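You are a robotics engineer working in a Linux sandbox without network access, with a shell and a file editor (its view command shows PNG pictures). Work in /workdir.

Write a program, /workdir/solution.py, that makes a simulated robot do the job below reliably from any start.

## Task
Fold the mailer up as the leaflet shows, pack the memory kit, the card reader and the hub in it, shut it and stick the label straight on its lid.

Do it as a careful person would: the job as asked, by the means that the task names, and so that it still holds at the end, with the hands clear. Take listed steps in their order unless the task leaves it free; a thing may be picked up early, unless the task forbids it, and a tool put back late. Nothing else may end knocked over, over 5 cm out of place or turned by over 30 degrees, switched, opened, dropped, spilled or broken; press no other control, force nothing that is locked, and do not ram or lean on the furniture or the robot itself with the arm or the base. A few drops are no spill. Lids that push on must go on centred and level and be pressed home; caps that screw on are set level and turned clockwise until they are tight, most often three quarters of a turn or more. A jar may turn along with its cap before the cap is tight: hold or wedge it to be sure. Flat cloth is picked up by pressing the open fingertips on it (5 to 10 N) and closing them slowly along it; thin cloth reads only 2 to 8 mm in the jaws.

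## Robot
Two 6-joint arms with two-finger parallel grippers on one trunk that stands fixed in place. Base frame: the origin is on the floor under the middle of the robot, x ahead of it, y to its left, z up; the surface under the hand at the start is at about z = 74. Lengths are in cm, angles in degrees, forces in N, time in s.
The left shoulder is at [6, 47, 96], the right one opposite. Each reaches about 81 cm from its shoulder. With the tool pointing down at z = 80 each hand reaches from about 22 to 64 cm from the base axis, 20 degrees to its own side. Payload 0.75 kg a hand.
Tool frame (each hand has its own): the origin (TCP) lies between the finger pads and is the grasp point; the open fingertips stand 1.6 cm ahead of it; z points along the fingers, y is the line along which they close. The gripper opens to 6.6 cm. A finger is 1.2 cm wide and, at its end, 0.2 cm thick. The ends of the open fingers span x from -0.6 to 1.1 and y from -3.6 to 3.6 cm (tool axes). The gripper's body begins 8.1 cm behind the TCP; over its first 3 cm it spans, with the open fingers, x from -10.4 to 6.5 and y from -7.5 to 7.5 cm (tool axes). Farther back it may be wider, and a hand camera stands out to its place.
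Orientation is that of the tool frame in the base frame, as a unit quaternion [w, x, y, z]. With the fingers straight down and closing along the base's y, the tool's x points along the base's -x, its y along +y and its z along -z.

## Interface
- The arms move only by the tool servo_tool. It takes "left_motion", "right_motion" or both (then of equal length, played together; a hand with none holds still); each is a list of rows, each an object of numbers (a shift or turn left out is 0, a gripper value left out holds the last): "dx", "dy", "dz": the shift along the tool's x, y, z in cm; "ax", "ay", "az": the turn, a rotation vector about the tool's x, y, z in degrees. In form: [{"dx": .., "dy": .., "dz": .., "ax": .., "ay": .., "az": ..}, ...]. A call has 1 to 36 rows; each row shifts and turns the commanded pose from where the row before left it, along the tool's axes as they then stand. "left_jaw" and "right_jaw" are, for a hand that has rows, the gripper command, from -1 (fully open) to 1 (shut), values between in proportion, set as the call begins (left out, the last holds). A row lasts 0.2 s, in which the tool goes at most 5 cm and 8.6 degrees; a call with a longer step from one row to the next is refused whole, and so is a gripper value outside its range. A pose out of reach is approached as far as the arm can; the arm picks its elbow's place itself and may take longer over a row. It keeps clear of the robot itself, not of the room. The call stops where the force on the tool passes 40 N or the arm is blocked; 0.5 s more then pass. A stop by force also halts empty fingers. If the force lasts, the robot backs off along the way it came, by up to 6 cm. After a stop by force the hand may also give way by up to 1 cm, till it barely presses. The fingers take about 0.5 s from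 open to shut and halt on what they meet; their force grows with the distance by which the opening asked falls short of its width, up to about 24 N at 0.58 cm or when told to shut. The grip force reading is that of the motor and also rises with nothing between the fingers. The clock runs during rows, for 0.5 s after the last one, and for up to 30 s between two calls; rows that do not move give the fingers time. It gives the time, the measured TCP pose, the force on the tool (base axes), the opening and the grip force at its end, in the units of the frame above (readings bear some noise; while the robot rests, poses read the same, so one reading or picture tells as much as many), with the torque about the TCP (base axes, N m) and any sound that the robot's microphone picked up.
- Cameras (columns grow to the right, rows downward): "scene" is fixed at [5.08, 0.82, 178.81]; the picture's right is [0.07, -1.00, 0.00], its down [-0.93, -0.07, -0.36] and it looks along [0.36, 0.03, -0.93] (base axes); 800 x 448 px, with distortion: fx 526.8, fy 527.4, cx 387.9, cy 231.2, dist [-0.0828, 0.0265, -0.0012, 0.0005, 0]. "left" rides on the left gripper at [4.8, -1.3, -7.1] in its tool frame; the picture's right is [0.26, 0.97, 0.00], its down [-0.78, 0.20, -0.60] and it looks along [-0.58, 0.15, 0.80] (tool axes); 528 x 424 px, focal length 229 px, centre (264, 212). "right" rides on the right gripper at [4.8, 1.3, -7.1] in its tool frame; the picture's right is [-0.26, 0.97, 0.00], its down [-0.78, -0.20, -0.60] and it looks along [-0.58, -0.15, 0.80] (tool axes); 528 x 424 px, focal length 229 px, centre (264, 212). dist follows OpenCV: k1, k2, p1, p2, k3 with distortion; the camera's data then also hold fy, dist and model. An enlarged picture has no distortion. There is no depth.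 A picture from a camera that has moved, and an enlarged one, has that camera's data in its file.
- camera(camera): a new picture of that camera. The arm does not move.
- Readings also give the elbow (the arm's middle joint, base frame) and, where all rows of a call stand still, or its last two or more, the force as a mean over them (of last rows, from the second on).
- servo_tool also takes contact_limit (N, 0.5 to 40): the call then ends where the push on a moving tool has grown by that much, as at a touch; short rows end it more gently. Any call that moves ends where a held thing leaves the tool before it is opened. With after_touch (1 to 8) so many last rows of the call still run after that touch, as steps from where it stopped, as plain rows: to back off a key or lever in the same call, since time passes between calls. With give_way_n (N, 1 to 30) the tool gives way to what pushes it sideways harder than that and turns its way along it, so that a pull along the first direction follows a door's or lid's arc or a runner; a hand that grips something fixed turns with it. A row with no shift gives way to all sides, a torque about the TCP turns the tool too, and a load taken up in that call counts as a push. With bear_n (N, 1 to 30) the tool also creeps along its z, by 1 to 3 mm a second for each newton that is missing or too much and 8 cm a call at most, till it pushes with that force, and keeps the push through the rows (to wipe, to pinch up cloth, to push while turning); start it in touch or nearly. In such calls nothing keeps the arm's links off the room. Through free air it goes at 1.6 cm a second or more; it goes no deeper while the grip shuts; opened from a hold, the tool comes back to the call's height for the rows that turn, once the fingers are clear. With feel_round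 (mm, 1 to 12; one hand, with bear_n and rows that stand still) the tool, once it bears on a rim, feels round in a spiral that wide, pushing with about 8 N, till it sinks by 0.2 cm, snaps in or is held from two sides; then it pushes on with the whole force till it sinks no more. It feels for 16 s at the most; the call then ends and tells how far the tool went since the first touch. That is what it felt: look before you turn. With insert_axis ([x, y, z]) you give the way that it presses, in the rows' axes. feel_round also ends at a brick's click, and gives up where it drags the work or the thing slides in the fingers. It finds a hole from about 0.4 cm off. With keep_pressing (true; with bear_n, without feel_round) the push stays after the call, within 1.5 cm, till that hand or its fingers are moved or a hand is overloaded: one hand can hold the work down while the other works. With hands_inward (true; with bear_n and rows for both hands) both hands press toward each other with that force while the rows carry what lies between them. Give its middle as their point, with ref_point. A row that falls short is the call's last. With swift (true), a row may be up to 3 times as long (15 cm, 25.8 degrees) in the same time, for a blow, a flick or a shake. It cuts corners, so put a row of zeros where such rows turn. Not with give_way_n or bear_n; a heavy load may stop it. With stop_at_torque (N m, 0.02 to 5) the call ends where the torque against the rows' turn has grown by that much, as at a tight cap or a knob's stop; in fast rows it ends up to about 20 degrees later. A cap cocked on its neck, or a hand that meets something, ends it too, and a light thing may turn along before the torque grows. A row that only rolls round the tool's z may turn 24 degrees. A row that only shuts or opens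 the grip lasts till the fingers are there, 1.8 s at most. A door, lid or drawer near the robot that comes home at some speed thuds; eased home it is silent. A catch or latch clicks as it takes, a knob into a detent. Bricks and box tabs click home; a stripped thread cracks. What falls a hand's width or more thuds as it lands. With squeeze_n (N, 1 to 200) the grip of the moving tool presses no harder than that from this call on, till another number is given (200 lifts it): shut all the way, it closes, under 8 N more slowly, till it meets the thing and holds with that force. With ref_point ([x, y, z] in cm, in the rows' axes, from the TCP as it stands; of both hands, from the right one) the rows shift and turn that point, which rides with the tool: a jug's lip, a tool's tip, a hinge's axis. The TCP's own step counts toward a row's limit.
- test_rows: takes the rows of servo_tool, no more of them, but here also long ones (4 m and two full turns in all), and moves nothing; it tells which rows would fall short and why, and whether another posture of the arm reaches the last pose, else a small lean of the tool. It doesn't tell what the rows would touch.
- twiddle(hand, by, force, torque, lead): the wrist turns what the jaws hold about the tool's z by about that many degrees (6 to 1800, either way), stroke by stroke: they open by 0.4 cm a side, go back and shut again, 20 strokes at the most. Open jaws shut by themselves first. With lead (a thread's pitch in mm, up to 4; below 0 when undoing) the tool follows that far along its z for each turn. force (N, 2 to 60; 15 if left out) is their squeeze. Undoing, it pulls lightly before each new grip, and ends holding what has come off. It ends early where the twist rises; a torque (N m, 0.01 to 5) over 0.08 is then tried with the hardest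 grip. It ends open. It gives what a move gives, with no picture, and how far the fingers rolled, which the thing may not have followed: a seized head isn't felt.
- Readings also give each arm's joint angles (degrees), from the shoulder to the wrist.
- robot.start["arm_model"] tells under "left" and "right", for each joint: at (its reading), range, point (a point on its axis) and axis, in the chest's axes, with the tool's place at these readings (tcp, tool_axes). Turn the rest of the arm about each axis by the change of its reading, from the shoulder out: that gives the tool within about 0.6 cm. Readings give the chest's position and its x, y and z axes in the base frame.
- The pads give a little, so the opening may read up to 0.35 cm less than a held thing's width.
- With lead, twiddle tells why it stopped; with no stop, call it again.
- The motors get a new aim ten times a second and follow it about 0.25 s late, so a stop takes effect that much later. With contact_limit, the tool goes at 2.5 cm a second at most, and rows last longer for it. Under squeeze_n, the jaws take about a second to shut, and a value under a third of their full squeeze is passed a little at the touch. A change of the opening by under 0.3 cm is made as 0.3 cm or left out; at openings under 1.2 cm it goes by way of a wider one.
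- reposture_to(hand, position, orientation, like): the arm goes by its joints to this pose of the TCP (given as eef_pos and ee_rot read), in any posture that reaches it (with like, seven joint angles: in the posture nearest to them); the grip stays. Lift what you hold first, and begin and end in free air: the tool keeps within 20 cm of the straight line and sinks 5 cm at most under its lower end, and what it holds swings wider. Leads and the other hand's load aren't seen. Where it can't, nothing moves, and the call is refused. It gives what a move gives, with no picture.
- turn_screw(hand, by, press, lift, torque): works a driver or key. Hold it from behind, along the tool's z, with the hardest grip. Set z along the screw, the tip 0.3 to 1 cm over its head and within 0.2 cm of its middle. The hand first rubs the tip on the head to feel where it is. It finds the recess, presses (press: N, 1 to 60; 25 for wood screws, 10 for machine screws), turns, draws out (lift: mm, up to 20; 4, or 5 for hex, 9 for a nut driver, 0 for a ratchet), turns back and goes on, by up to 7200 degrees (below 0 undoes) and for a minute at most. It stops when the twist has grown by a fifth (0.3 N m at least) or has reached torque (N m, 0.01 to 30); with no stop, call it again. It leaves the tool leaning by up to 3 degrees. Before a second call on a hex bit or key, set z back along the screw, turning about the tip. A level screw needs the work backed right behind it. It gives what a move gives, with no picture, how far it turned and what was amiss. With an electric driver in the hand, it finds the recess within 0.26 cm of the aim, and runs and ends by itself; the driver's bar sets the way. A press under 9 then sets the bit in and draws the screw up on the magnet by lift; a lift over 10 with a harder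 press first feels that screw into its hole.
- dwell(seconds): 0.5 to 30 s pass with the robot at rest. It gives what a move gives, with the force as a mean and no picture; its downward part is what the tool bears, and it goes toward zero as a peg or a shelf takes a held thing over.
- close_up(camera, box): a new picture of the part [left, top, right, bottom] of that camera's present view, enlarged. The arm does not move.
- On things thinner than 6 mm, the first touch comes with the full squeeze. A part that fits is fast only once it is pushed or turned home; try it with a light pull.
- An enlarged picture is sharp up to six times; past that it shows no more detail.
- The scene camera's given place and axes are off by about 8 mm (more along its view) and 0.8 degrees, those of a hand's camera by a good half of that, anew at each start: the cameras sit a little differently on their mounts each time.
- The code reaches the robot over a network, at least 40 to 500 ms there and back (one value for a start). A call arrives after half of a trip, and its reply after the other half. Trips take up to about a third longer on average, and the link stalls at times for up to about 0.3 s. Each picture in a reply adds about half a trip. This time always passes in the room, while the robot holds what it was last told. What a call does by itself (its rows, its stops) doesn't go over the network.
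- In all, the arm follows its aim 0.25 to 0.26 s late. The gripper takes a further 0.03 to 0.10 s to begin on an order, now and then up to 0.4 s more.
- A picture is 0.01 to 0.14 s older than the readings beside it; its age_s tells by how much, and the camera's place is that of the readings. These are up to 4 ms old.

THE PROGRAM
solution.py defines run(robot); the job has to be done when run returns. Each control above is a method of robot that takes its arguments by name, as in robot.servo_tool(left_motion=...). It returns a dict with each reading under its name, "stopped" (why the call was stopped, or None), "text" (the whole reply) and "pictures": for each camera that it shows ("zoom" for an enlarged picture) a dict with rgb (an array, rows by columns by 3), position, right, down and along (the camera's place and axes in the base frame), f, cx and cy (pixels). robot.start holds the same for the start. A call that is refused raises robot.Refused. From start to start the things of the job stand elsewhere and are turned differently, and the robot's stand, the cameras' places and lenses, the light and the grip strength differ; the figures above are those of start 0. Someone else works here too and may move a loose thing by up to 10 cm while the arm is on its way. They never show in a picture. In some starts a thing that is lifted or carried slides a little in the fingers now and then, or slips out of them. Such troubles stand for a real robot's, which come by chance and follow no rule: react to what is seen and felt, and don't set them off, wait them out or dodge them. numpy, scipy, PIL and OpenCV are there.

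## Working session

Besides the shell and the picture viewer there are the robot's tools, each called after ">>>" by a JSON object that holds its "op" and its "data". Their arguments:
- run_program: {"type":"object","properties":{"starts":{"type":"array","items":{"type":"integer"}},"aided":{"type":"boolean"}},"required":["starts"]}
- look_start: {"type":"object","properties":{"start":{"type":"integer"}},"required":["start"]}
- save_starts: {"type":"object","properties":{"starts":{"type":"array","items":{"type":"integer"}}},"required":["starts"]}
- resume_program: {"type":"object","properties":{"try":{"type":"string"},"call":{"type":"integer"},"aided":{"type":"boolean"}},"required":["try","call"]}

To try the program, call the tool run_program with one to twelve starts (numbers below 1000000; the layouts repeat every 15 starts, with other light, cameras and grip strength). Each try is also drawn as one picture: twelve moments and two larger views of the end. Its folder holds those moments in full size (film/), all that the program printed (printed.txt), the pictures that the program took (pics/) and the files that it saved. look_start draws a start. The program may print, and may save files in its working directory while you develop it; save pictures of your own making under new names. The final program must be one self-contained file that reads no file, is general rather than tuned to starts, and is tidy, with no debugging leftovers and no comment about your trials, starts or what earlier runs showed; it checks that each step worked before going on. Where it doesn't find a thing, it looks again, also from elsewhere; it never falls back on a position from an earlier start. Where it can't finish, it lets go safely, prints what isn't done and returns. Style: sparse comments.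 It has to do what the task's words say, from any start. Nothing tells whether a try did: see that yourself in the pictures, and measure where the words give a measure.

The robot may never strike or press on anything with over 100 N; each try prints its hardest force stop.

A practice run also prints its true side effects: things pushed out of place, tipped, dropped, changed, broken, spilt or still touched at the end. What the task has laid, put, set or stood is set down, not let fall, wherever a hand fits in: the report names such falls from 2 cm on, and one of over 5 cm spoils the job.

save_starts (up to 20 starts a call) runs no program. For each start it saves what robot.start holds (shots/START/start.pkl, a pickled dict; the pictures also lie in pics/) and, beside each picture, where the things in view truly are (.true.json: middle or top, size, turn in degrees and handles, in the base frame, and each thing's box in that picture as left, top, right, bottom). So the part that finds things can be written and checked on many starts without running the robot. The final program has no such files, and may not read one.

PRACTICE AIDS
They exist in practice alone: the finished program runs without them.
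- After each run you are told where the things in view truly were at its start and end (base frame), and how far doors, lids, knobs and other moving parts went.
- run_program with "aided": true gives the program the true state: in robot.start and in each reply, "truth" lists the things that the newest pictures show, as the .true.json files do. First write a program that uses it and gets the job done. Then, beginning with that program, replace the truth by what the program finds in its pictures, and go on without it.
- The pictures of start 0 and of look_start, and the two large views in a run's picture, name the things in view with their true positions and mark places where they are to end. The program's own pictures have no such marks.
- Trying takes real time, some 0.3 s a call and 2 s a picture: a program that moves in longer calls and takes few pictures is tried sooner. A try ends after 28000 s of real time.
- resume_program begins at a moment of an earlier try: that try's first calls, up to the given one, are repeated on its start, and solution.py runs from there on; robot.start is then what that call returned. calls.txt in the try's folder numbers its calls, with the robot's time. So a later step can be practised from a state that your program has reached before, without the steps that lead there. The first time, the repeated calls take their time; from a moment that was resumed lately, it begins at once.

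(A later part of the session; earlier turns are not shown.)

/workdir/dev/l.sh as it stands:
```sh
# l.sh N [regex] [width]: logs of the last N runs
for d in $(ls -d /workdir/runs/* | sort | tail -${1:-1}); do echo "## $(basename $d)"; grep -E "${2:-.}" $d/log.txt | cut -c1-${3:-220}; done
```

>>> {"op": "resume_program", "data": {"try": "068_start21", "call": 518, "aided": true}}

```text
start 21: the program ran to its end; ended at 1086 s after 93 calls; force stops 0; side effects: none; picture: runs/072_start21/film.png
truly, at the start (base frame, cm): mailer middle [32.5, 14.2, 74.1], turned -88.0 degrees; memory kit middle [53.7, 45.1, 75.2], turned -117.0 degrees; mailer inside top [32.9, 14.2, 74.3], turned -88.0 degrees; card reader middle [47.0, 48.5, 75.2], turned -117.0 degrees; hub middle [40.2, 52.0, 75.2], turned -117.0 degrees; label middle [34.1, -28.1, 81.5], turned -103.0 degrees; mailer right front ear middle [24.5, 2.5, 74.1], turned to -0.0 degrees (shut 90.0, open 0.0); mailer right outer wall middle [33.0, 1.6, 74.1], turned to -0.0 degrees (shut 90.0, open 0.0); mailer right wall top middle [33.2, -2.0, 74.1], turned to 0.0 degrees (shut 90.0, open 0.0); mailer front wall middle [23.9, 13.8, 74.1], turned to 0.0 degrees (shut 90.0, open 0.0); mailer right inner wall middle [33.3, -5.5, 74.1], turned to 0.0 degrees (shut 90.0, open 0.0); mailer right back ear middle [41.5, 3.2, 74.1], turned to 0.0 degrees (shut 90.0, open 0.0); mailer back wall middle [41.2, 14.5, 74.1], turned to -0.0 degrees (shut 90.0, open 0.0); mailer left inner wall middle [31.7, 33.9, 74.1], turned to 0.0 degrees (shut 90.0, open 0.0); mailer left wall top middle [31.9, 30.4, 74.1], turned to 0.0 degrees (shut 90.0, open 0.0); mailer left outer wall middle [32.0,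 26.8, 74.1], turned to -0.0 degrees (shut 90.0, open 0.0)
truly, at the end (base frame, cm): mailer middle [31.1, 7.4, 74.1], turned -98.0 degrees; memory kit middle [53.7, 45.1, 75.2], turned -117.0 degrees; mailer inside top [31.5, 7.4, 74.3], turned -98.0 degrees; card reader middle [47.0, 48.5, 75.2], turned -117.0 degrees; hub middle [40.2, 52.0, 75.2], turned -117.0 degrees; label middle [34.1, -28.1, 81.5], turned -103.0 degrees; mailer right lid wing middle [36.0, -1.2, 86.4], turned to 98.5 degrees (shut 90.0, open 0.0); mailer right wall top middle [29.9, -1.5, 80.7], turned to 89.3 degrees (shut 90.0, open 0.0); mailer left wall top middle [32.3, 16.4, 80.6], turned to 94.0 degrees (shut 90.0, open 0.0); mailer left lid wing middle [38.7, 16.1, 86.1], turned to 52.3 degrees (shut 90.0, open 0.0); mailer right outer wall middle [29.8, -1.9, 77.4], turned to 89.6 degrees (shut 90.0, open 0.0); mailer right inner wall middle [29.9, -1.1, 77.5], turned to 90.0 degrees (shut 90.0, open 0.0); mailer right back ear middle [32.8, -1.9, 77.2], turned to 89.5 degrees (shut 90.0, open 0.0); mailer left front ear middle [29.3, 16.8, 77.3], turned to 89.5 degrees (shut 90.0, open 0.0); mailer left outer wall middle [32.3, 16.7, 77.4], turned to 89.6 degrees (shut 90.0, open 0.0); mailer left inner wall middle [32.2, 16.0, 77.4], turned to 85.3 degrees (shut 90.0, open 0.0)
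truly, parts that move: mailer right front ear turns from 90 (shut) to 0 (open) degrees: -0 at the start, -0 to 89.8 on the way, 89.6 at the end; mailer right outer wall turns from 90 (shut) to 0 (open) degrees: -0 at the start, -0 to 89.6 on the way, 89.6 at the end; mailer right wall top turns from 90 (shut) to 0 (open) degrees: 0 at the start, 0 to 89.3 on the way, 89.3 at the end; mailer front wall turns from 90 (shut) to 0 (open) degrees: 0 at the start, 0 to 89.7 on the way, 89.7 at the end; mailer right inner wall turns from 90 (shut) to 0 (open) degrees: 0 at the start, 0 to 90 on the way, 90 at the end; mailer right back ear turns from 90 (shut) to 0 (open) degrees: 0 at the start, 0 to 89.7 on the way, 89.5 at the end; mailer back wall turns from 90 (shut) to 0 (open) degrees: -0 at the start, -0 to 91.2 on the way, 90.7 at the end; mailer left inner wall turns from 90 (shut) to 0 (open) degrees: 0 at the start, 0 to 85.3 on the way, 85.3 at the end
```

>>> {"op": "resume_program", "data": {"try": "068_start18", "call": 178, "aided": true}}

```text
start 18: the program ran to its end; ended at 318 s after 51 calls; force stops 0; side effects: post mailer is still touched; picture: runs/073_start18/film.png
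truly, at the start (base frame, cm): mailer middle [35.4, 11.3, 74.1], turned -87.0 degrees; memory kit middle [45.4, 42.0, 75.2], turned 82.0 degrees; mailer inside top [35.8, 11.3, 74.3], turned -87.0 degrees; card reader middle [52.9, 40.9, 75.2], turned 82.0 degrees; hub middle [60.5, 39.9, 75.2], turned 82.0 degrees; label middle [32.9, -32.3, 81.5], turned -95.0 degrees; mailer right front ear middle [27.4, -0.4, 74.1], turned to -0.0 degrees (shut 90.0, open 0.0); mailer right outer wall middle [35.9, -1.3, 74.1], turned to -0.0 degrees (shut 90.0, open 0.0); mailer front wall middle [26.7, 10.9, 74.1], turned to 0.0 degrees (shut 90.0, open 0.0); mailer right wall top middle [36.1, -4.8, 74.1], turned to 0.0 degrees (shut 90.0, open 0.0); mailer right inner wall middle [36.2, -8.4, 74.1], turned to 0.0 degrees (shut 90.0, open 0.0); mailer right back ear middle [44.4, 0.3, 74.1], turned to 0.0 degrees (shut 90.0, open 0.0); mailer back wall middle [44.0, 11.7, 74.1], turned to -0.0 degrees (shut 90.0, open 0.0); mailer left inner wall middle [34.5, 31.0, 74.1], turned to 0.0 degrees (shut 90.0, open 0.0); mailer left front ear middle [26.3, 22.3, 74.1], turned to -0.0 degrees (shut 90.0, open 0.0); mailer left wall top middle [34.6, 27.5, 74.1], turned to 0.0 degrees (shut 90.0, open 0.0)
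truly, at the end (base frame, cm): mailer middle [36.6, 1.5, 74.1], turned -90.0 degrees; memory kit middle [45.4, 42.0, 75.2], turned 82.0 degrees; mailer inside top [37.0, 1.5, 74.3], turned -90.0 degrees; card reader middle [52.9, 40.9, 75.2], turned 82.0 degrees; label middle [32.9, -32.3, 81.5], turned -95.0 degrees; mailer front wall middle [30.0, 1.5, 77.1], turned to 68.2 degrees (shut 90.0, open 0.0); mailer back wall middle [42.2, 1.5, 77.4], turned to 86.6 degrees (shut 90.0, open 0.0); mailer right lid wing middle [45.8, -9.1, 84.6], turned to 0.2 degrees (shut 90.0, open 0.0); mailer left outer wall middle [36.6, 14.1, 74.2], turned to 0.1 degrees (shut 90.0, open 0.0); mailer left front ear middle [30.0, 12.9, 77.0], turned to -0.9 degrees (shut 90.0, open 0.0); mailer right front ear middle [32.2, -7.3, 77.9], turned to 93.5 degrees (shut 90.0, open 0.0); mailer left back ear middle [43.7, 12.3, 77.2], turned to -40.4 degrees (shut 90.0, open 0.0); mailer lid middle [45.8, 1.5, 84.6], turned to -37.3 degrees (shut 90.0, open 0.0); mailer left wall top middle [36.6, 17.7, 74.2], turned to 0.2 degrees (shut 90.0, open 0.0); mailer right outer wall middle [36.6, -11.1, 74.2], turned to 0.1 degrees (shut 90.0, open 0.0); mailer right back ear middle [43.7, -9.3, 77.2], turned to -40.4 degrees (shut 90.0, open 0.0)
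truly, parts that move: mailer right front ear turns from 90 (shut) to 0 (open) degrees: -0 at the start, -14.9 to 170.1 on the way, 93.5 at the end; mailer right outer wall turns from 90 (shut) to 0 (open) degrees: -0 at the start, -0.6 to 0.3 on the way, 0.1 at the end; mailer front wall turns from 90 (shut) to 0 (open) degrees: 0 at the start, 0 to 142.1 on the way, 68.2 at the end; mailer right wall top turns from 90 (shut) to 0 (open) degrees: 0 at the start, 0 to 0.4 on the way, 0.4 at the end; mailer right inner wall turns from 90 (shut) to 0 (open) degrees: 0 at the start, 0 to 0.3 on the way, 0.3 at the end; mailer right back ear turns from 90 (shut) to 0 (open) degrees: 0 at the start, -40.4 to 0.3 on the way, -40.4 at the end; mailer back wall turns from 90 (shut) to 0 (open) degrees: -0 at the start, -0 to 117.8 on the way, 86.6 at the end; mailer left inner wall turns from 90 (shut) to 0 (open) degrees: 0 at the start, 0 to 0.1 on the way, 0 at the end
```

```bash
cd /workdir/dev; sh l.sh 3 . 260 | sed -E 's/, 74\.[12]//; s/, 0\) /) /'
```

```text
## 071_start18
resume 068_start18 12 1.0
== 12 [6] locking the left side wall call 318 t496
    . roll_side 68 (36.7, 1.2, -90.0) front=79 back=88 earFR=88 earBR=99 outerL=44 innerL=23 | l[-16.1   0.1   7.6][0.1 0.1 0.1] r[5.5 0.2 5.3][-0.3 -0.2 -0. ]
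    . roll_side 80 (36.7, 1.2, -90.0) outerL=55 | l[-13.8   0.2   7.8][0.2 0.2 0.2] r[5.6 0.3 5.3][-0.2 -0.1  0. ]
    . roll_side 92 (36.7, 1.2, -90.0) outerL=64 | l[-12.5   0.2   8.3][0.1 0.2 0. ] r[5.6 0.3 5.3][-0.2 -0.1  0. ]
    . roll_side 104 (36.7, 1.2, -90.0) outerL=74 | l[-10.9   0.1   8.8][0.2 0.1 0.1] r[5.6 0.3 5.3][-0.2 -0.1  0. ]
    . roll_side 116 (36.7, 1.2, -90.0) outerL=85 | l[-9.4 -0.1  8.8][ 0.2 -0.1 -0. ] r[5.6 0.3 5.3][-0.2 -0.1  0. ]
    . roll_side 128 (36.7, 1.2, -90.0) outerL=90 topL=8 innerL=30 | l[-8.1 -0.1  8.6][ 0.1 -0.1 -0.1] r[5.6 0.3 5.3][-0.2 -0.1  0. ]
    . roll_side 140 (36.7, 1.2, -90.0) topL=14 innerL=38 | l[-7.7 -0.1  8.3][ 0.4 -0.1 -0. ] r[5.6 0.3 5.3][-0.2 -0.1  0. ]
    . roll_side 152 (36.7, 1.2, -90.0) topL=29 innerL=41 | l[-7.3 -0.3  7.9][ 0.6 -0.3 -0.2] r[5.6 0.3 5.3][-0.2 -0.1  0. ]
    . roll_side 164 (36.7, 1.2, -90.0) topL=47 | l[-7.3 -0.6  7.3][ 0.4 -0.6 -0.5] r[5.6 0.3 5.3][-0.2 -0.1  0. ]
    . roll_side 181 (36.7, 1.2, -90.0) topL=70 earFL=97 | l[-7.4 -0.6  6.6][ 0.1 -0.6 -0.7] r[5.6 0.3 5.3][-0.2 -0.1  0. ]
    . roll_side 200 (36.7, 1.2, -90.0) innerL=44 earFL=100 | l[-7.2 -0.6  6.5][ 0.2 -0.6 -0.1] r[5.7 0.3 5.3][-0.1 -0.1  0. ]
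    . roll_side 220 (36.7, 1.2, -90.0) topL=72 innerL=76 earFL=89 | l[-7.2 -0.5  5.2][-0.  -0.5 -0.6] r[5.7 0.2 5.3][-0.1 -0.2  0. ]
    . roll_side 235 (36.7, 1.2, -90.0) innerL=82 | l[-7.1 -0.4  4.5][ 0.1 -0.4 -0.4] r[5.7 0.2 5.3][-0.1 -0.2  0. ]
    . roll_side 244 (36.7, 1.2, -90.0) innerL=87 | l[-7.  -0.3  3.9][ 0.2 -0.3 -0.3] r[5.7 0.2 5.3][-0.1 -0.2  0. ]
    . roll_side 252 (36.7, 1.2, -90.0) topL=67 innerL=96 | l[-7.  -0.2  2.7][ 0.2 -0.2 -0.2] r[5.7 0.2 5.3][-0.1 -0.2  0. ]
  !! 365 roll_side stopped in row 3 (left hand): the held thing left the tool; the commanded pose is now the measured one
    . roll_side 261 (36.7, 1.2, -90.0, 1) earBR=91 topL=65 innerL=105 | l[-7.4 -0.2  2.5][ 0.3 -0.2  0.1] r[5.8 0.3 5.3][-0.  -0.1  0. ]
    . roll_side 270 (36.8, 1.1, -90.0) topL=60 innerL=116 | l[-8.  -0.1  2.3][ 0.4 -0.1  0.3] r[5.9 0.3 5.3][ 0.1 -0.1 -0. ]
   grip roll_side 0.86 [ 0.3 -0.2  0.3]
   seat left other width 1.64 lag [ 0.46  0.26 -0.2 ]
  roll_side t597 (37.5, 0.5, -93.0) d(0.1 0.2 -0.1) front=81 back=(90) innerR=0(24) earFR=76 earBR=73(86) outerL=52 topL=40(53) innerL=70(57) earFL=92 earBL=89
STUCK more
## 072_start21
resume 068_start21 18 1.5
== 18 [8] folding the right wing call 518 t936
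    . fold_wing 41 (30.9, 8.0, -91.0) earBR=90 wingR=53 | l[ 2.5 -0.7  0.5][ 0.  -0.2  0.2] r[11.1  5.5 11.8][-0.5 -1.  -0.2]
    . fold_wing 61 (30.9, 8.0, -91.0) wingR=72 | l[ 2.5 -0.7  0.6][ 0.  -0.2  0.3] r[10.   4.9 12.5][-0.4 -0.7 -0.1]
    . fold_wing 81 (30.9, 8.0, -91.0) lid=-30 wingR=88 | l[ 2.5 -0.7  0.6][ 0.  -0.2  0.3] r[ 9.   5.3 12.9][-0.4 -0.6  0.1]
    . fold_wing 96 (30.9, 8.0, -91.0) lid=-39 wingR=103 | l[ 2.5 -0.7  0.6][ 0.  -0.2  0.3] r[ 8.  6. 13.][-0.3 -0.4  0. ]
    . fold_wing 112 (30.9, 8.0, -91.0) lid=-46 wingR=117 | l[ 2.5 -0.7  0.6][ 0.  -0.2  0.3] r[ 7.1  6.9 12.7][-0.2 -0.3 -0.1]
    . fold_wing 128 (30.9, 8.0, -91.0) lid=-52 wingR=133 | l[ 2.5 -0.7  0.6][ 0.  -0.2  0.3] r[ 6.2  8.  12.1][-0.  -0.1 -0.1]
    . fold_wing 144 (30.9, 8.0, -91.0) lid=-54 wingR=153 | l[ 2.5 -0.7  0.6][ 0.  -0.2  0.3] r[ 5.3  8.9 11.1][ 0.2 -0.  -0.2]
    . fold_wing 159 (30.9, 8.0, -91.0) lid=-61 wingR=172 | l[ 2.6 -0.7  0.6][ 0.1 -0.2  0.3] r[4.7 9.9 9.9][ 0.3  0.2 -0.4]
    . fold_wing 175 (30.9, 8.0, -91.0) lid=-78 | l[ 2.6 -0.7  0.6][ 0.1 -0.2  0.3] r[ 4.4 10.6  8.4][ 0.7  0.3 -0.5]
    . fold_wing 143 (30.9, 8.0, -91.0) lid=-55 wingR=144 | l[ 2.6 -0.7  0.6][ 0.1 -0.2  0.3] r[ 5.5  8.7 11.4][ 0.  -0.1 -0.3]
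    . fold_wing 112 (30.9, 8.0, -91.0) lid=-44 wingR=106 | l[ 2.6 -0.7  0.6][ 0.1 -0.2  0.3] r[ 7.9  7.1 12.5][ 0.1  0.  -0.4]
    . fold_wing 80 (30.9, 8.0, -91.0) wingR=99 | l[ 2.5 -0.7  0.6][ 0.  -0.2  0.3] r[10.   6.  12.6][ 0.1  0.1 -0.2]
  fold_wing t1014 (31.0, 7.9, -91.0) d(-0.0 0.6 1.3) lid=(-42) topR=89(76) wingR=99
== 19 [9] folding the left wing call 564 t1014
    . fold_wing 10 (31.1, 8.1, -91.0) wingL=12 | l[-12.2   8.1  10.7][-0.1 -0.6 -0.3] r[-2.8 -0.7  0.6][-0.3 -0.2  0.3]
    . fold_wing 29 (31.1, 8.1, -91.0) wingL=30 | l[-11.8   6.1  11.5][ 0.2 -0.7 -0.3] r[-2.8 -0.7  0.6][-0.3 -0.2  0.3]
    . fold_wing 49 (31.1, 8.1, -91.0) wingL=50 | l[-10.8   5.   12.1][ 0.3 -0.8 -0.2] r[-2.8 -0.7  0.5][-0.3 -0.2  0.2]
    . fold_wing 65 (31.1, 8.1, -91.0) lid=-16 wingL=53 | l[-10.    5.5  12.8][ 0.2 -0.2  0.1] r[-2.8 -0.7  0.5][-0.3 -0.2  0.2]
    . fold_wing 81 (31.1, 8.1, -91.0) wingL=58 | l[-9.5  6.  12.9][-0.2  0.1 -0. ] r[-2.8 -0.7  0.5][-0.3 -0.2  0.2]
    . fold_wing 96 (31.1, 8.1, -91.0) wingL=63 | l[-9.   6.9 13. ][-0.6  0.5  0. ] r[-2.7 -0.7  0.5][-0.2 -0.2  0.2]
    . fold_wing 112 (31.1, 8.0, -91.0) lid=-21 wingL=75 | l[-8.4  8.1 12.6][-1.2  0.9 -0.1] r[-2.7 -0.7  0.5][-0.2 -0.2  0.2]
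    . fold_wing 128 (31.2, 7.7, -93.0) lid=-31 wingL=82 | l[-7.8  9.7 12.1][-1.6  1.5 -0.1] r[-2.5 -0.5  0.5][-0.   0.   0.2]
    . fold_wing 144 (31.2, 7.6, -95.0) lid=-41 wingL=87 | l[-7.4 11.1 11.4][-2.2  2.1  0. ] r[-2.4 -0.4  0.5][0.1 0.1 0.2]
    . fold_wing 159 (31.2, 7.4, -96.0) lid=-53 wingL=90 | l[-6.9 12.4 10.3][-2.5  2.6  0. ] r[-2.3 -0.3  0.5][0.2 0.2 0.2]
    . fold_wing 175 (31.1, 7.4, -97.0) lid=-64 wingL=93 | l[-6.5 13.2  9. ][-2.8  2.8  0.1] r[-2.3 -0.3  0.5][0.2 0.2 0.2]
    . fold_wing 143 (31.1, 7.3, -98.0) lid=-30 wingL=87 | l[-6.7  9.9 11.6][-1.3  1.1 -0.1] r[-2.3 -0.4  0.5][0.2 0.1 0.2]
    . fold_wing 112 (31.1, 7.3, -98.0) lid=-22 wingL=72 | l[-8.   7.  12.8][-0.2 -0.1 -0.1] r[-2.3 -0.4  0.5][0.2 0.1 0.2]
    . fold_wing 80 (31.1, 7.3, -98.0) wingL=57 | l[-10.1   5.9  12.8][-0.2 -0.1 -0. ] r[-2.3 -0.4  0.5][0.2 0.1 0.2]
  fold_wing t1084 (31.1, 7.4, -98.0) d(-0.0 0.5 1.2) lid=-32 topR=89(76) wingL=52
STUCK more
## 073_start18
resume 068_start18 5 2.7
== 5 [2] folding the right front ear in call 178 t245
   move x=35.0 y=6.1 yaw=-91.3 > x=37.0 y=2.0 yaw=-90.0
   grip carry 0.23 [-0.1  0.2 -0. ]
  position t278 (36.6, 1.6, -90.0) d(0.1 0.1 0.2) front=(84)
    . fold_ear 25 (36.6, 1.5, -90.0) front=88 back=87 earFR=30 earBR=-40 | l[-1.9 -1.1  0.3][-0.  -0.1  0. ] r[12.7 -4.2  1.7][ 0.2  0.2 -0.1]
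    . fold_ear 49 (36.6, 1.5, -90.0) earFR=52 | l[-1.9 -1.1  0.3][ 0.  -0.1 -0. ] r[11.7 -2.8  2.8][0.  0.3 0.1]
    . fold_ear 74 (36.6, 1.5, -90.0) earFR=75 | l[-1.8 -1.1  0.3][ 0.1 -0.1 -0. ] r[10.4 -2.1  3.2][-0.   0.1  0.2]
    . fold_ear 93 (36.6, 1.5, -90.0) front=81 earFR=98 | l[-1.8 -1.1  0.3][ 0.1 -0.1  0. ] r[ 8.9 -2.2  3.2][-0.2 -0.2  0.1]
    . fold_ear 113 (36.6, 1.5, -90.0) front=76 earFR=118 | l[-1.8 -1.1  0.3][ 0.1 -0.1  0. ] r[ 7.6 -2.6  3.2][-0.3 -0.4  0.2]
    . fold_ear 133 (36.6, 1.5, -90.0) front=73 earFR=136 | l[-1.8 -1.1  0.3][ 0.1 -0.1  0. ] r[ 6.4 -3.2  3.1][-0.3 -0.4  0.2]
    . fold_ear 152 (36.6, 1.5, -90.0) front=71 lid=-37 earFR=154 | l[-1.8 -1.1  0.3][ 0.1 -0.1  0. ] r[ 5.6 -4.3  2.9][-0.2 -0.6  0.1]
    . fold_ear 172 (36.6, 1.5, -90.0) front=68 earFR=170 | l[-1.8 -1.1  0.3][ 0.1 -0.1  0. ] r[ 5.2 -5.4  2.8][-0.1 -0.6  0.1]
    . fold_ear 141 (36.6, 1.5, -90.0) earFR=131 | l[-1.8 -1.1  0.3][ 0.1 -0.1  0. ] r[ 6.6 -2.9  2.8][ 0.1 -0.  -0.2]
    . fold_ear 111 (36.6, 1.5, -90.0) earFR=105 | l[-1.8 -1.1  0.3][ 0.1 -0.1  0. ] r[ 8.3 -2.1  2.9][ 0.  -0.1 -0.1]
    . fold_ear 80 (36.6, 1.5, -90.0) earFR=94 | l[-1.8 -1.1  0.3][ 0.1 -0.1  0. ] r[10.3 -2.3  2.9][ 0.1 -0.1 -0.1]
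  fold_ear t317 (36.6, 1.5, -90.0) d(0.0 0.2 -0.1) front=68 earFR=94(85)
STUCK more
```

```bash
cd /workdir/runs; ls 071_start18/pics | grep png | tr '\n' ' '; ls 072_start21/pics | grep png | tr '\n' ' '; grep -h "side_wall\|roll_side t" 06[78]_start*/log.txt | grep -E "roll_side|front|back" | cut -c1-200 | head -50
```

```text
361_zoom.png 380_zoom.png 382_zoom.png 384_zoom.png 386_zoom.png 388_zoom.png 390_zoom.png 392_zoom.png 394_zoom.png 396_zoom.png 398_zoom.png 400_zoom.png 403_zoom.png 405_zoom.png 407_zoom.png 409_zoom.png 412_zoom.png 414_zoom.png 435_left.png 436_right.png 438_left.png 439_right.png 440_zoom.png 441_zoom.png 442_zoom.png 443_zoom.png 574_zoom.png 583_zoom.png 585_zoom.png 587_zoom.png 589_zoom.png 591_zoom.png 593_zoom.png 595_zoom.png 597_zoom.png 599_zoom.png 601_zoom.png 604_zoom.png 606_zoom.png 613_left.png 614_right.png 616_left.png 617_right.png 618_zoom.png 619_zoom.png 620_zoom.png 621_zoom.png 630_zoom.png 632_zoom.png 634_zoom.png 636_zoom.png 638_zoom.png 641_zoom.png 643_zoom.png 645_zoom.png 647_zoom.png 649_zoom.png 651_zoom.png 653_zoom.png 655_zoom.png 657_zoom.png 664_left.png 665_right.png 667_left.png 668_right.png 669_zoom.png   roll_side t699 (35.6, 3.5, 74.1, -89.0, 0) d(-0.4 -0.2 -0.6) front=85 back=81?(86) lid=-33?(-39) outerL=90 topL=70(97) innerL=109(95) earFL=90 earBL=90
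  side_wall t748 (35.6, 3.6, 74.1, -89.0, 0) d(-0.4 -0.2 -0.5) back=86 lid=-39 topR=-9?(-0) innerR=12
  roll_side t860 (35.8, 3.4, 74.2, -89.0, 0) d(-0.5 -0.2 0.3) front=86 back=76?(80) lid=-32?(-39) outerR=90 topR=74(96) innerR=105(90) earFR=90(84) earBR=-42?(90) outerL=52(81) topL=58(68) innerL=54(1
  roll_side t560 (33.4, 4.5, 74.1, -92.0, 0) d(0.1 0.4 0.5) front=88 back=85?(88) lid=-32?(-38) outerL=90 topL=80(95) innerL=99(94) earFL=90(75) earBL=90
  side_wall t618 (31.9, 7.7, 74.1, -94.0, 0) d(-0.1 0.4 0.8) back=88 lid=-39 outerR=4?(1) topR=-11?(-0) innerR=17
  roll_side t707 (31.5, 7.8, 74.2, -93.0, 0) d(-0.1 0.4 -0.1) front=89? back=85?(89) lid=-34?(-39) outerR=90 topR=80(104) innerR=99(83) earFR=90(86) earBR=-37?(90) topL=95(81) innerL=85(99)
  roll_side t535 (36.3, 3.1, 74.1, -94.0, 0) d(0.1 -0.0 -0.2) front=92 back=83?(87) earFR=65(86) earBR=82 outerL=52 topL=52(62) innerL=65(86) earFL=89 earBL=85(90)
  roll_side t632 (37.9, -2.6, 74.1, -90.0, 0) d(-0.0 4.2 -1.2) front=91 back=88?(93) lid=-38 outerR=0(9) earFR=85(65) earBR=87(82) outerL=42(103) topL=56(84) innerL=62(95) earFL=88(100) earBL=85?
  roll_side t715 (37.2, -6.7, 74.1, -84.0, 0) d(-0.3 3.8 -0.9) front=92 back=88?(81) outerL=24(88) topL=80(85) innerL=7(95) earFL=88(92) earBL=85(90)
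  roll_side t824 (39.6, -2.2, 74.1, -88.0, 0) d(-0.2 5.1 -1.3) front=90(94) back=85?(95) lid=-37 outerL=18(77) topL=80(37) innerL=7(88) earFL=89 earBL=85(90)
  roll_side t951 (39.5, -2.4, 74.1, -88.0, 0) d(-0.1 5.4 -0.9) front=90(95) back=86?(94) lid=-38 outerL=17(65) topL=80(59) innerL=7(90) earFL=89 earBL=85
  roll_side t616 (39.9, -1.0, 74.1, -84.0, 0) d(0.1 0.1 -0.1) front=67 back=(87) earFR=9(86) outerL=50 topL=1(-3) innerL=26 earFL=93 earBL=89(82)
  roll_side t712 (33.3, 3.2, 74.1, -92.0, 0) d(0.1 0.0 0.1) front=(84) back=(91) earFR=9(85) earBR=78(88) outerL=52 topL=38(53) innerL=70(55) earFL=87 earBL=89
  roll_side t790 (35.4, 1.1, 74.1, -93.0, 0) d(0.1 0.0 0.5) front=84 back=(91) earFR=9(85) earBR=92 outerL=51 topL=7(33) innerL=76(52) earFL=93(89) earBL=89
  roll_side t883 (32.8, 3.1, 74.1, -92.0, 0) d(0.1 0.0 0.5) front=(84) back=(90) earFR=9(84) earBR=86(90) outerL=52 topL=28(40) innerL=78(66) earFL=93 earBL=89
  roll_side t963 (35.1, -1.3, 74.1, -92.0, 0) d(0.1 0.0 -0.4) front=84 back=(90) earFR=9(84) earBR=91 outerL=51 topL=9(35) innerL=77(53) earFL=93 earBL=89
  roll_side t1055 (33.1, 3.0, 74.1, -93.0, 0) d(0.1 0.0 0.6) front=(84) back=(91) earFR=9(84) earBR=87(92) outerL=52 topL=28(46) innerL=78(60) earFL=93(98) earBL=89(94)
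  roll_side t1135 (35.1, -1.6, 74.1, -93.0, 0) d(0.1 -0.0 0.3) front=84 back=(90) earFR=9(84) earBR=91 outerL=51 topL=7(42) innerL=77(43) earFL=93(90) earBL=(90)
  side_wall t489 (38.4, 0.3, 74.1, -90.0, 0) d(0.0 0.0 -0.6) front=78 earFR=5(88) outerL=(0) topL=1 innerL=29 earFL=6(88)
  roll_side t583 (37.1, 1.7, 74.1, -91.0, 0) d(0.1 0.2 0.3) front=84 back=(91) innerR=0(21) earFR=73 earBR=72(87) outerL=52 topL=38 innerL=72 earFL=95 earBL=89
  roll_side t655 (37.6, 3.0, 74.1, -94.0, 0) d(0.1 0.3 0.3) front=83 back=(90) innerR=0(4) earFR=66(69) outerL=52 topL=38 innerL=72 earFL=95 earBL=89
  roll_side t718 (38.6, 1.9, 74.1, -98.0, 0) d(0.1 0.2 -0.2) front=80 back=(90) outerL=52 topL=6(36) innerL=73(45) earFL=95 earBL=89
  roll_side t813 (39.2, 0.1, 74.1, -95.0, 0) d(0.1 0.2 0.1) front=82 back=(90) innerR=0(30) outerL=50 topL=28(34) innerL=75(70) earFL=90 earBL=89
  roll_side t889 (39.6, -0.9, 74.1, -98.0, 0) d(0.1 0.3 0.2) front=81 back=(91) innerR=0(32) outerL=50 topL=29(34) innerL=75(71) earFL=88 earBL=89
  roll_side t980 (40.1, 0.1, 74.1, -92.0, 0) d(0.1 0.2 -0.2) front=81 back=(90) innerR=0(29) outerL=52 topL=30(34) innerL=75(71) earFL=95 earBL=89
  roll_side t1054 (41.1, -1.0, 74.1, -99.0, 0) d(0.1 0.3 0.6) front=80 back=(90) innerR=0(30) outerL=50 topL=30(34) innerL=75(71) earFL=90 earBL=89
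  side_wall t572 (32.7, 6.8, 74.1, -90.0, 0) d(0.0 0.0 -0.1) front=84 earFR=5(91) innerL=19
  roll_side t684 (34.5, 5.1, 74.1, -92.0, 0) d(-0.1 0.0 0.2) front=84 back=(90) earFR=4(91) earBR=83(88) outerL=48 topL=41(52) innerL=70(58) earFL=86(90) earBL=89
  roll_side t751 (34.8, 1.0, 74.1, -90.0, 0) d(-0.0 0.1 -0.3) front=84 back=(92) earFR=4 earBR=93 outerL=51 topL=5(52) innerL=79(33) earFL=92 earBL=89
  roll_side t917 (31.5, 7.5, 74.1, -92.0, 0) d(-0.1 -0.1 0.6) front=(84) back=(92) earBR=86(91) outerL=52 topL=27(52) innerL=80(55) earFL=92 earBL=89
  roll_side t1006 (33.2, 1.3, 74.1, -90.0, 0) d(-0.0 -0.0 0.6) front=84 back=(91) earBR=90 outerL=52 topL=7(46) innerL=79(41) earFL=92 earBL=(90)
  roll_side t1090 (31.5, 1.7, 74.1, -90.0, 0) d(-0.1 -0.1 -0.3) front=(84) back=(93) earBR=84(89) outerL=52 topL=27(43) innerL=80(65) earFL=92 earBL=89
  roll_side t1192 (33.0, 5.4, 74.1, -92.0, 0) d(0.0 0.0 0.2) front=84 back=(90) earBR=75(80) outerL=50 topL=27(46) innerL=80(62) earFL=89 earBL=89(95)
  roll_side t1290 (33.4, 5.6, 74.1, -94.0, 0) d(0.0 0.1 0.3) front=84 back=(88) outerL=49 topL=27(49) innerL=80(60) earFL=87 earBL=89
  roll_side t791 (37.5, 2.4, 74.2, -90.0, 0) d(-0.5 -0.4 -0.4) front=88 back=(87) earFR=77 earBR=73(80) outerL=90 topL=95(88) innerL=86(92) earFL=90 earBL=90
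  side_wall t853 (35.2, 7.4, 74.1, -89.0, 0) d(-0.4 -0.3 -0.6) back=88 lid=-40 innerR=(13) earFR=97(77) earBR=92(77)
  roll_side t951 (35.0, 7.6, 74.2, -90.0, 0) d(-0.5 -0.3 -0.6) front=(89) back=(89) outerR=90 topR=95(72) innerR=85(93) earFR=90 earBR=(90)
  roll_side t669 (37.1, 2.6, 74.1, -91.0, 0) d(0.0 0.6 1.2) front=88 back=(88) earFR=76(80) earBR=75(86) outerL=90 topL=94(89) innerL=86(92) earFL=90 earBL=90
  side_wall t746 (31.0, 13.5, 74.1, -87.0, 0) d(-0.1 0.6 1.1) back=88 innerR=(17) earFR=96(79) earBR=95(85)
  roll_side t857 (30.6, 13.9, 74.2, -87.0, 0) d(-0.1 0.5 0.7) front=(89) back=(90) outerR=90 topR=89(76) innerR=90 earFR=90 earBR=(90)
  side_wall t508 (36.6, 3.9, 74.1, -90.0, 0) d(0.1 0.1 0.2) front=78(75) back=72 innerL=15 earFL=97(88)
  roll_side t626 (36.9, 4.5, 74.1, -91.0, 0) d(0.1 -0.0 -0.0) front=78 back=(90) earFR=74(78) earBR=72(88) outerL=52 topL=42(46) innerL=66(63) earFL=97(90) earBL=92
  roll_side t708 (36.8, 5.0, 74.1, -91.0, 0) d(0.1 0.0 -0.2) front=75 back=(90) earBR=73(86) outerL=90 topL=81(93) innerL=99 earFL=133(86) earBL=90
  side_wall t757 (36.8, 5.1, 74.1, -91.0, 0) d(0.2 0.0 -0.4) back=89 innerR=(19) earFR=94(81) earBR=92(87) topL=81(93) earFL=133(86)
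  roll_side t868 (36.7, 5.3, 74.1, -92.0, 0) d(0.1 0.0 -0.1) front=(80) back=(89) outerR=52 topR=34(46) innerR=73(60) earFR=94(90) earBR=(90) topL=92 innerL=88(101) earFL=135(86)
  roll_side t936 (37.3, 6.1, 74.1, -90.0, 0) d(0.1 -0.0 -0.3) front=(85) back=(89) outerR=51 topR=4(36) innerR=76(44) earFR=94 earBR=(91) innerL=86(101) earFL=138(86)
  roll_side t1019 (37.2, 6.2, 74.1, -91.0, 0) d(0.2 0.0 0.0) front=(86) back=(89) outerR=50 topR=30(33) innerR=78(74) earFR=91 earBR=89 innerL=86(101) earFL=138(86)
  roll_side t1099 (36.9, 7.0, 74.1, -91.0, 0) d(0.1 -0.0 -0.5) front=(87) back=(89) outerR=50 topR=30(37) innerR=78(70) earFR=92 earBR=(90) innerL=86(101) earFL=138(86)
  roll_side t1178 (36.6, 7.0, 74.2, -92.0, 0) d(0.2 -0.0 -0.4) front=(87) back=(89) outerR=51 topR=32(46) innerR=78(63) earFR=94(90) earBR=92 innerL=86(101) earFL=138(86)
  roll_side t1275 (37.2, 6.2, 74.2, -89.0, 0) d(0.1 -0.0 -0.2) front=(88) back=(89) outerR=49 topR=28(46) innerR=78(61) earFR=90 earBR=89 innerL=85(101) earFL=141(86)
```

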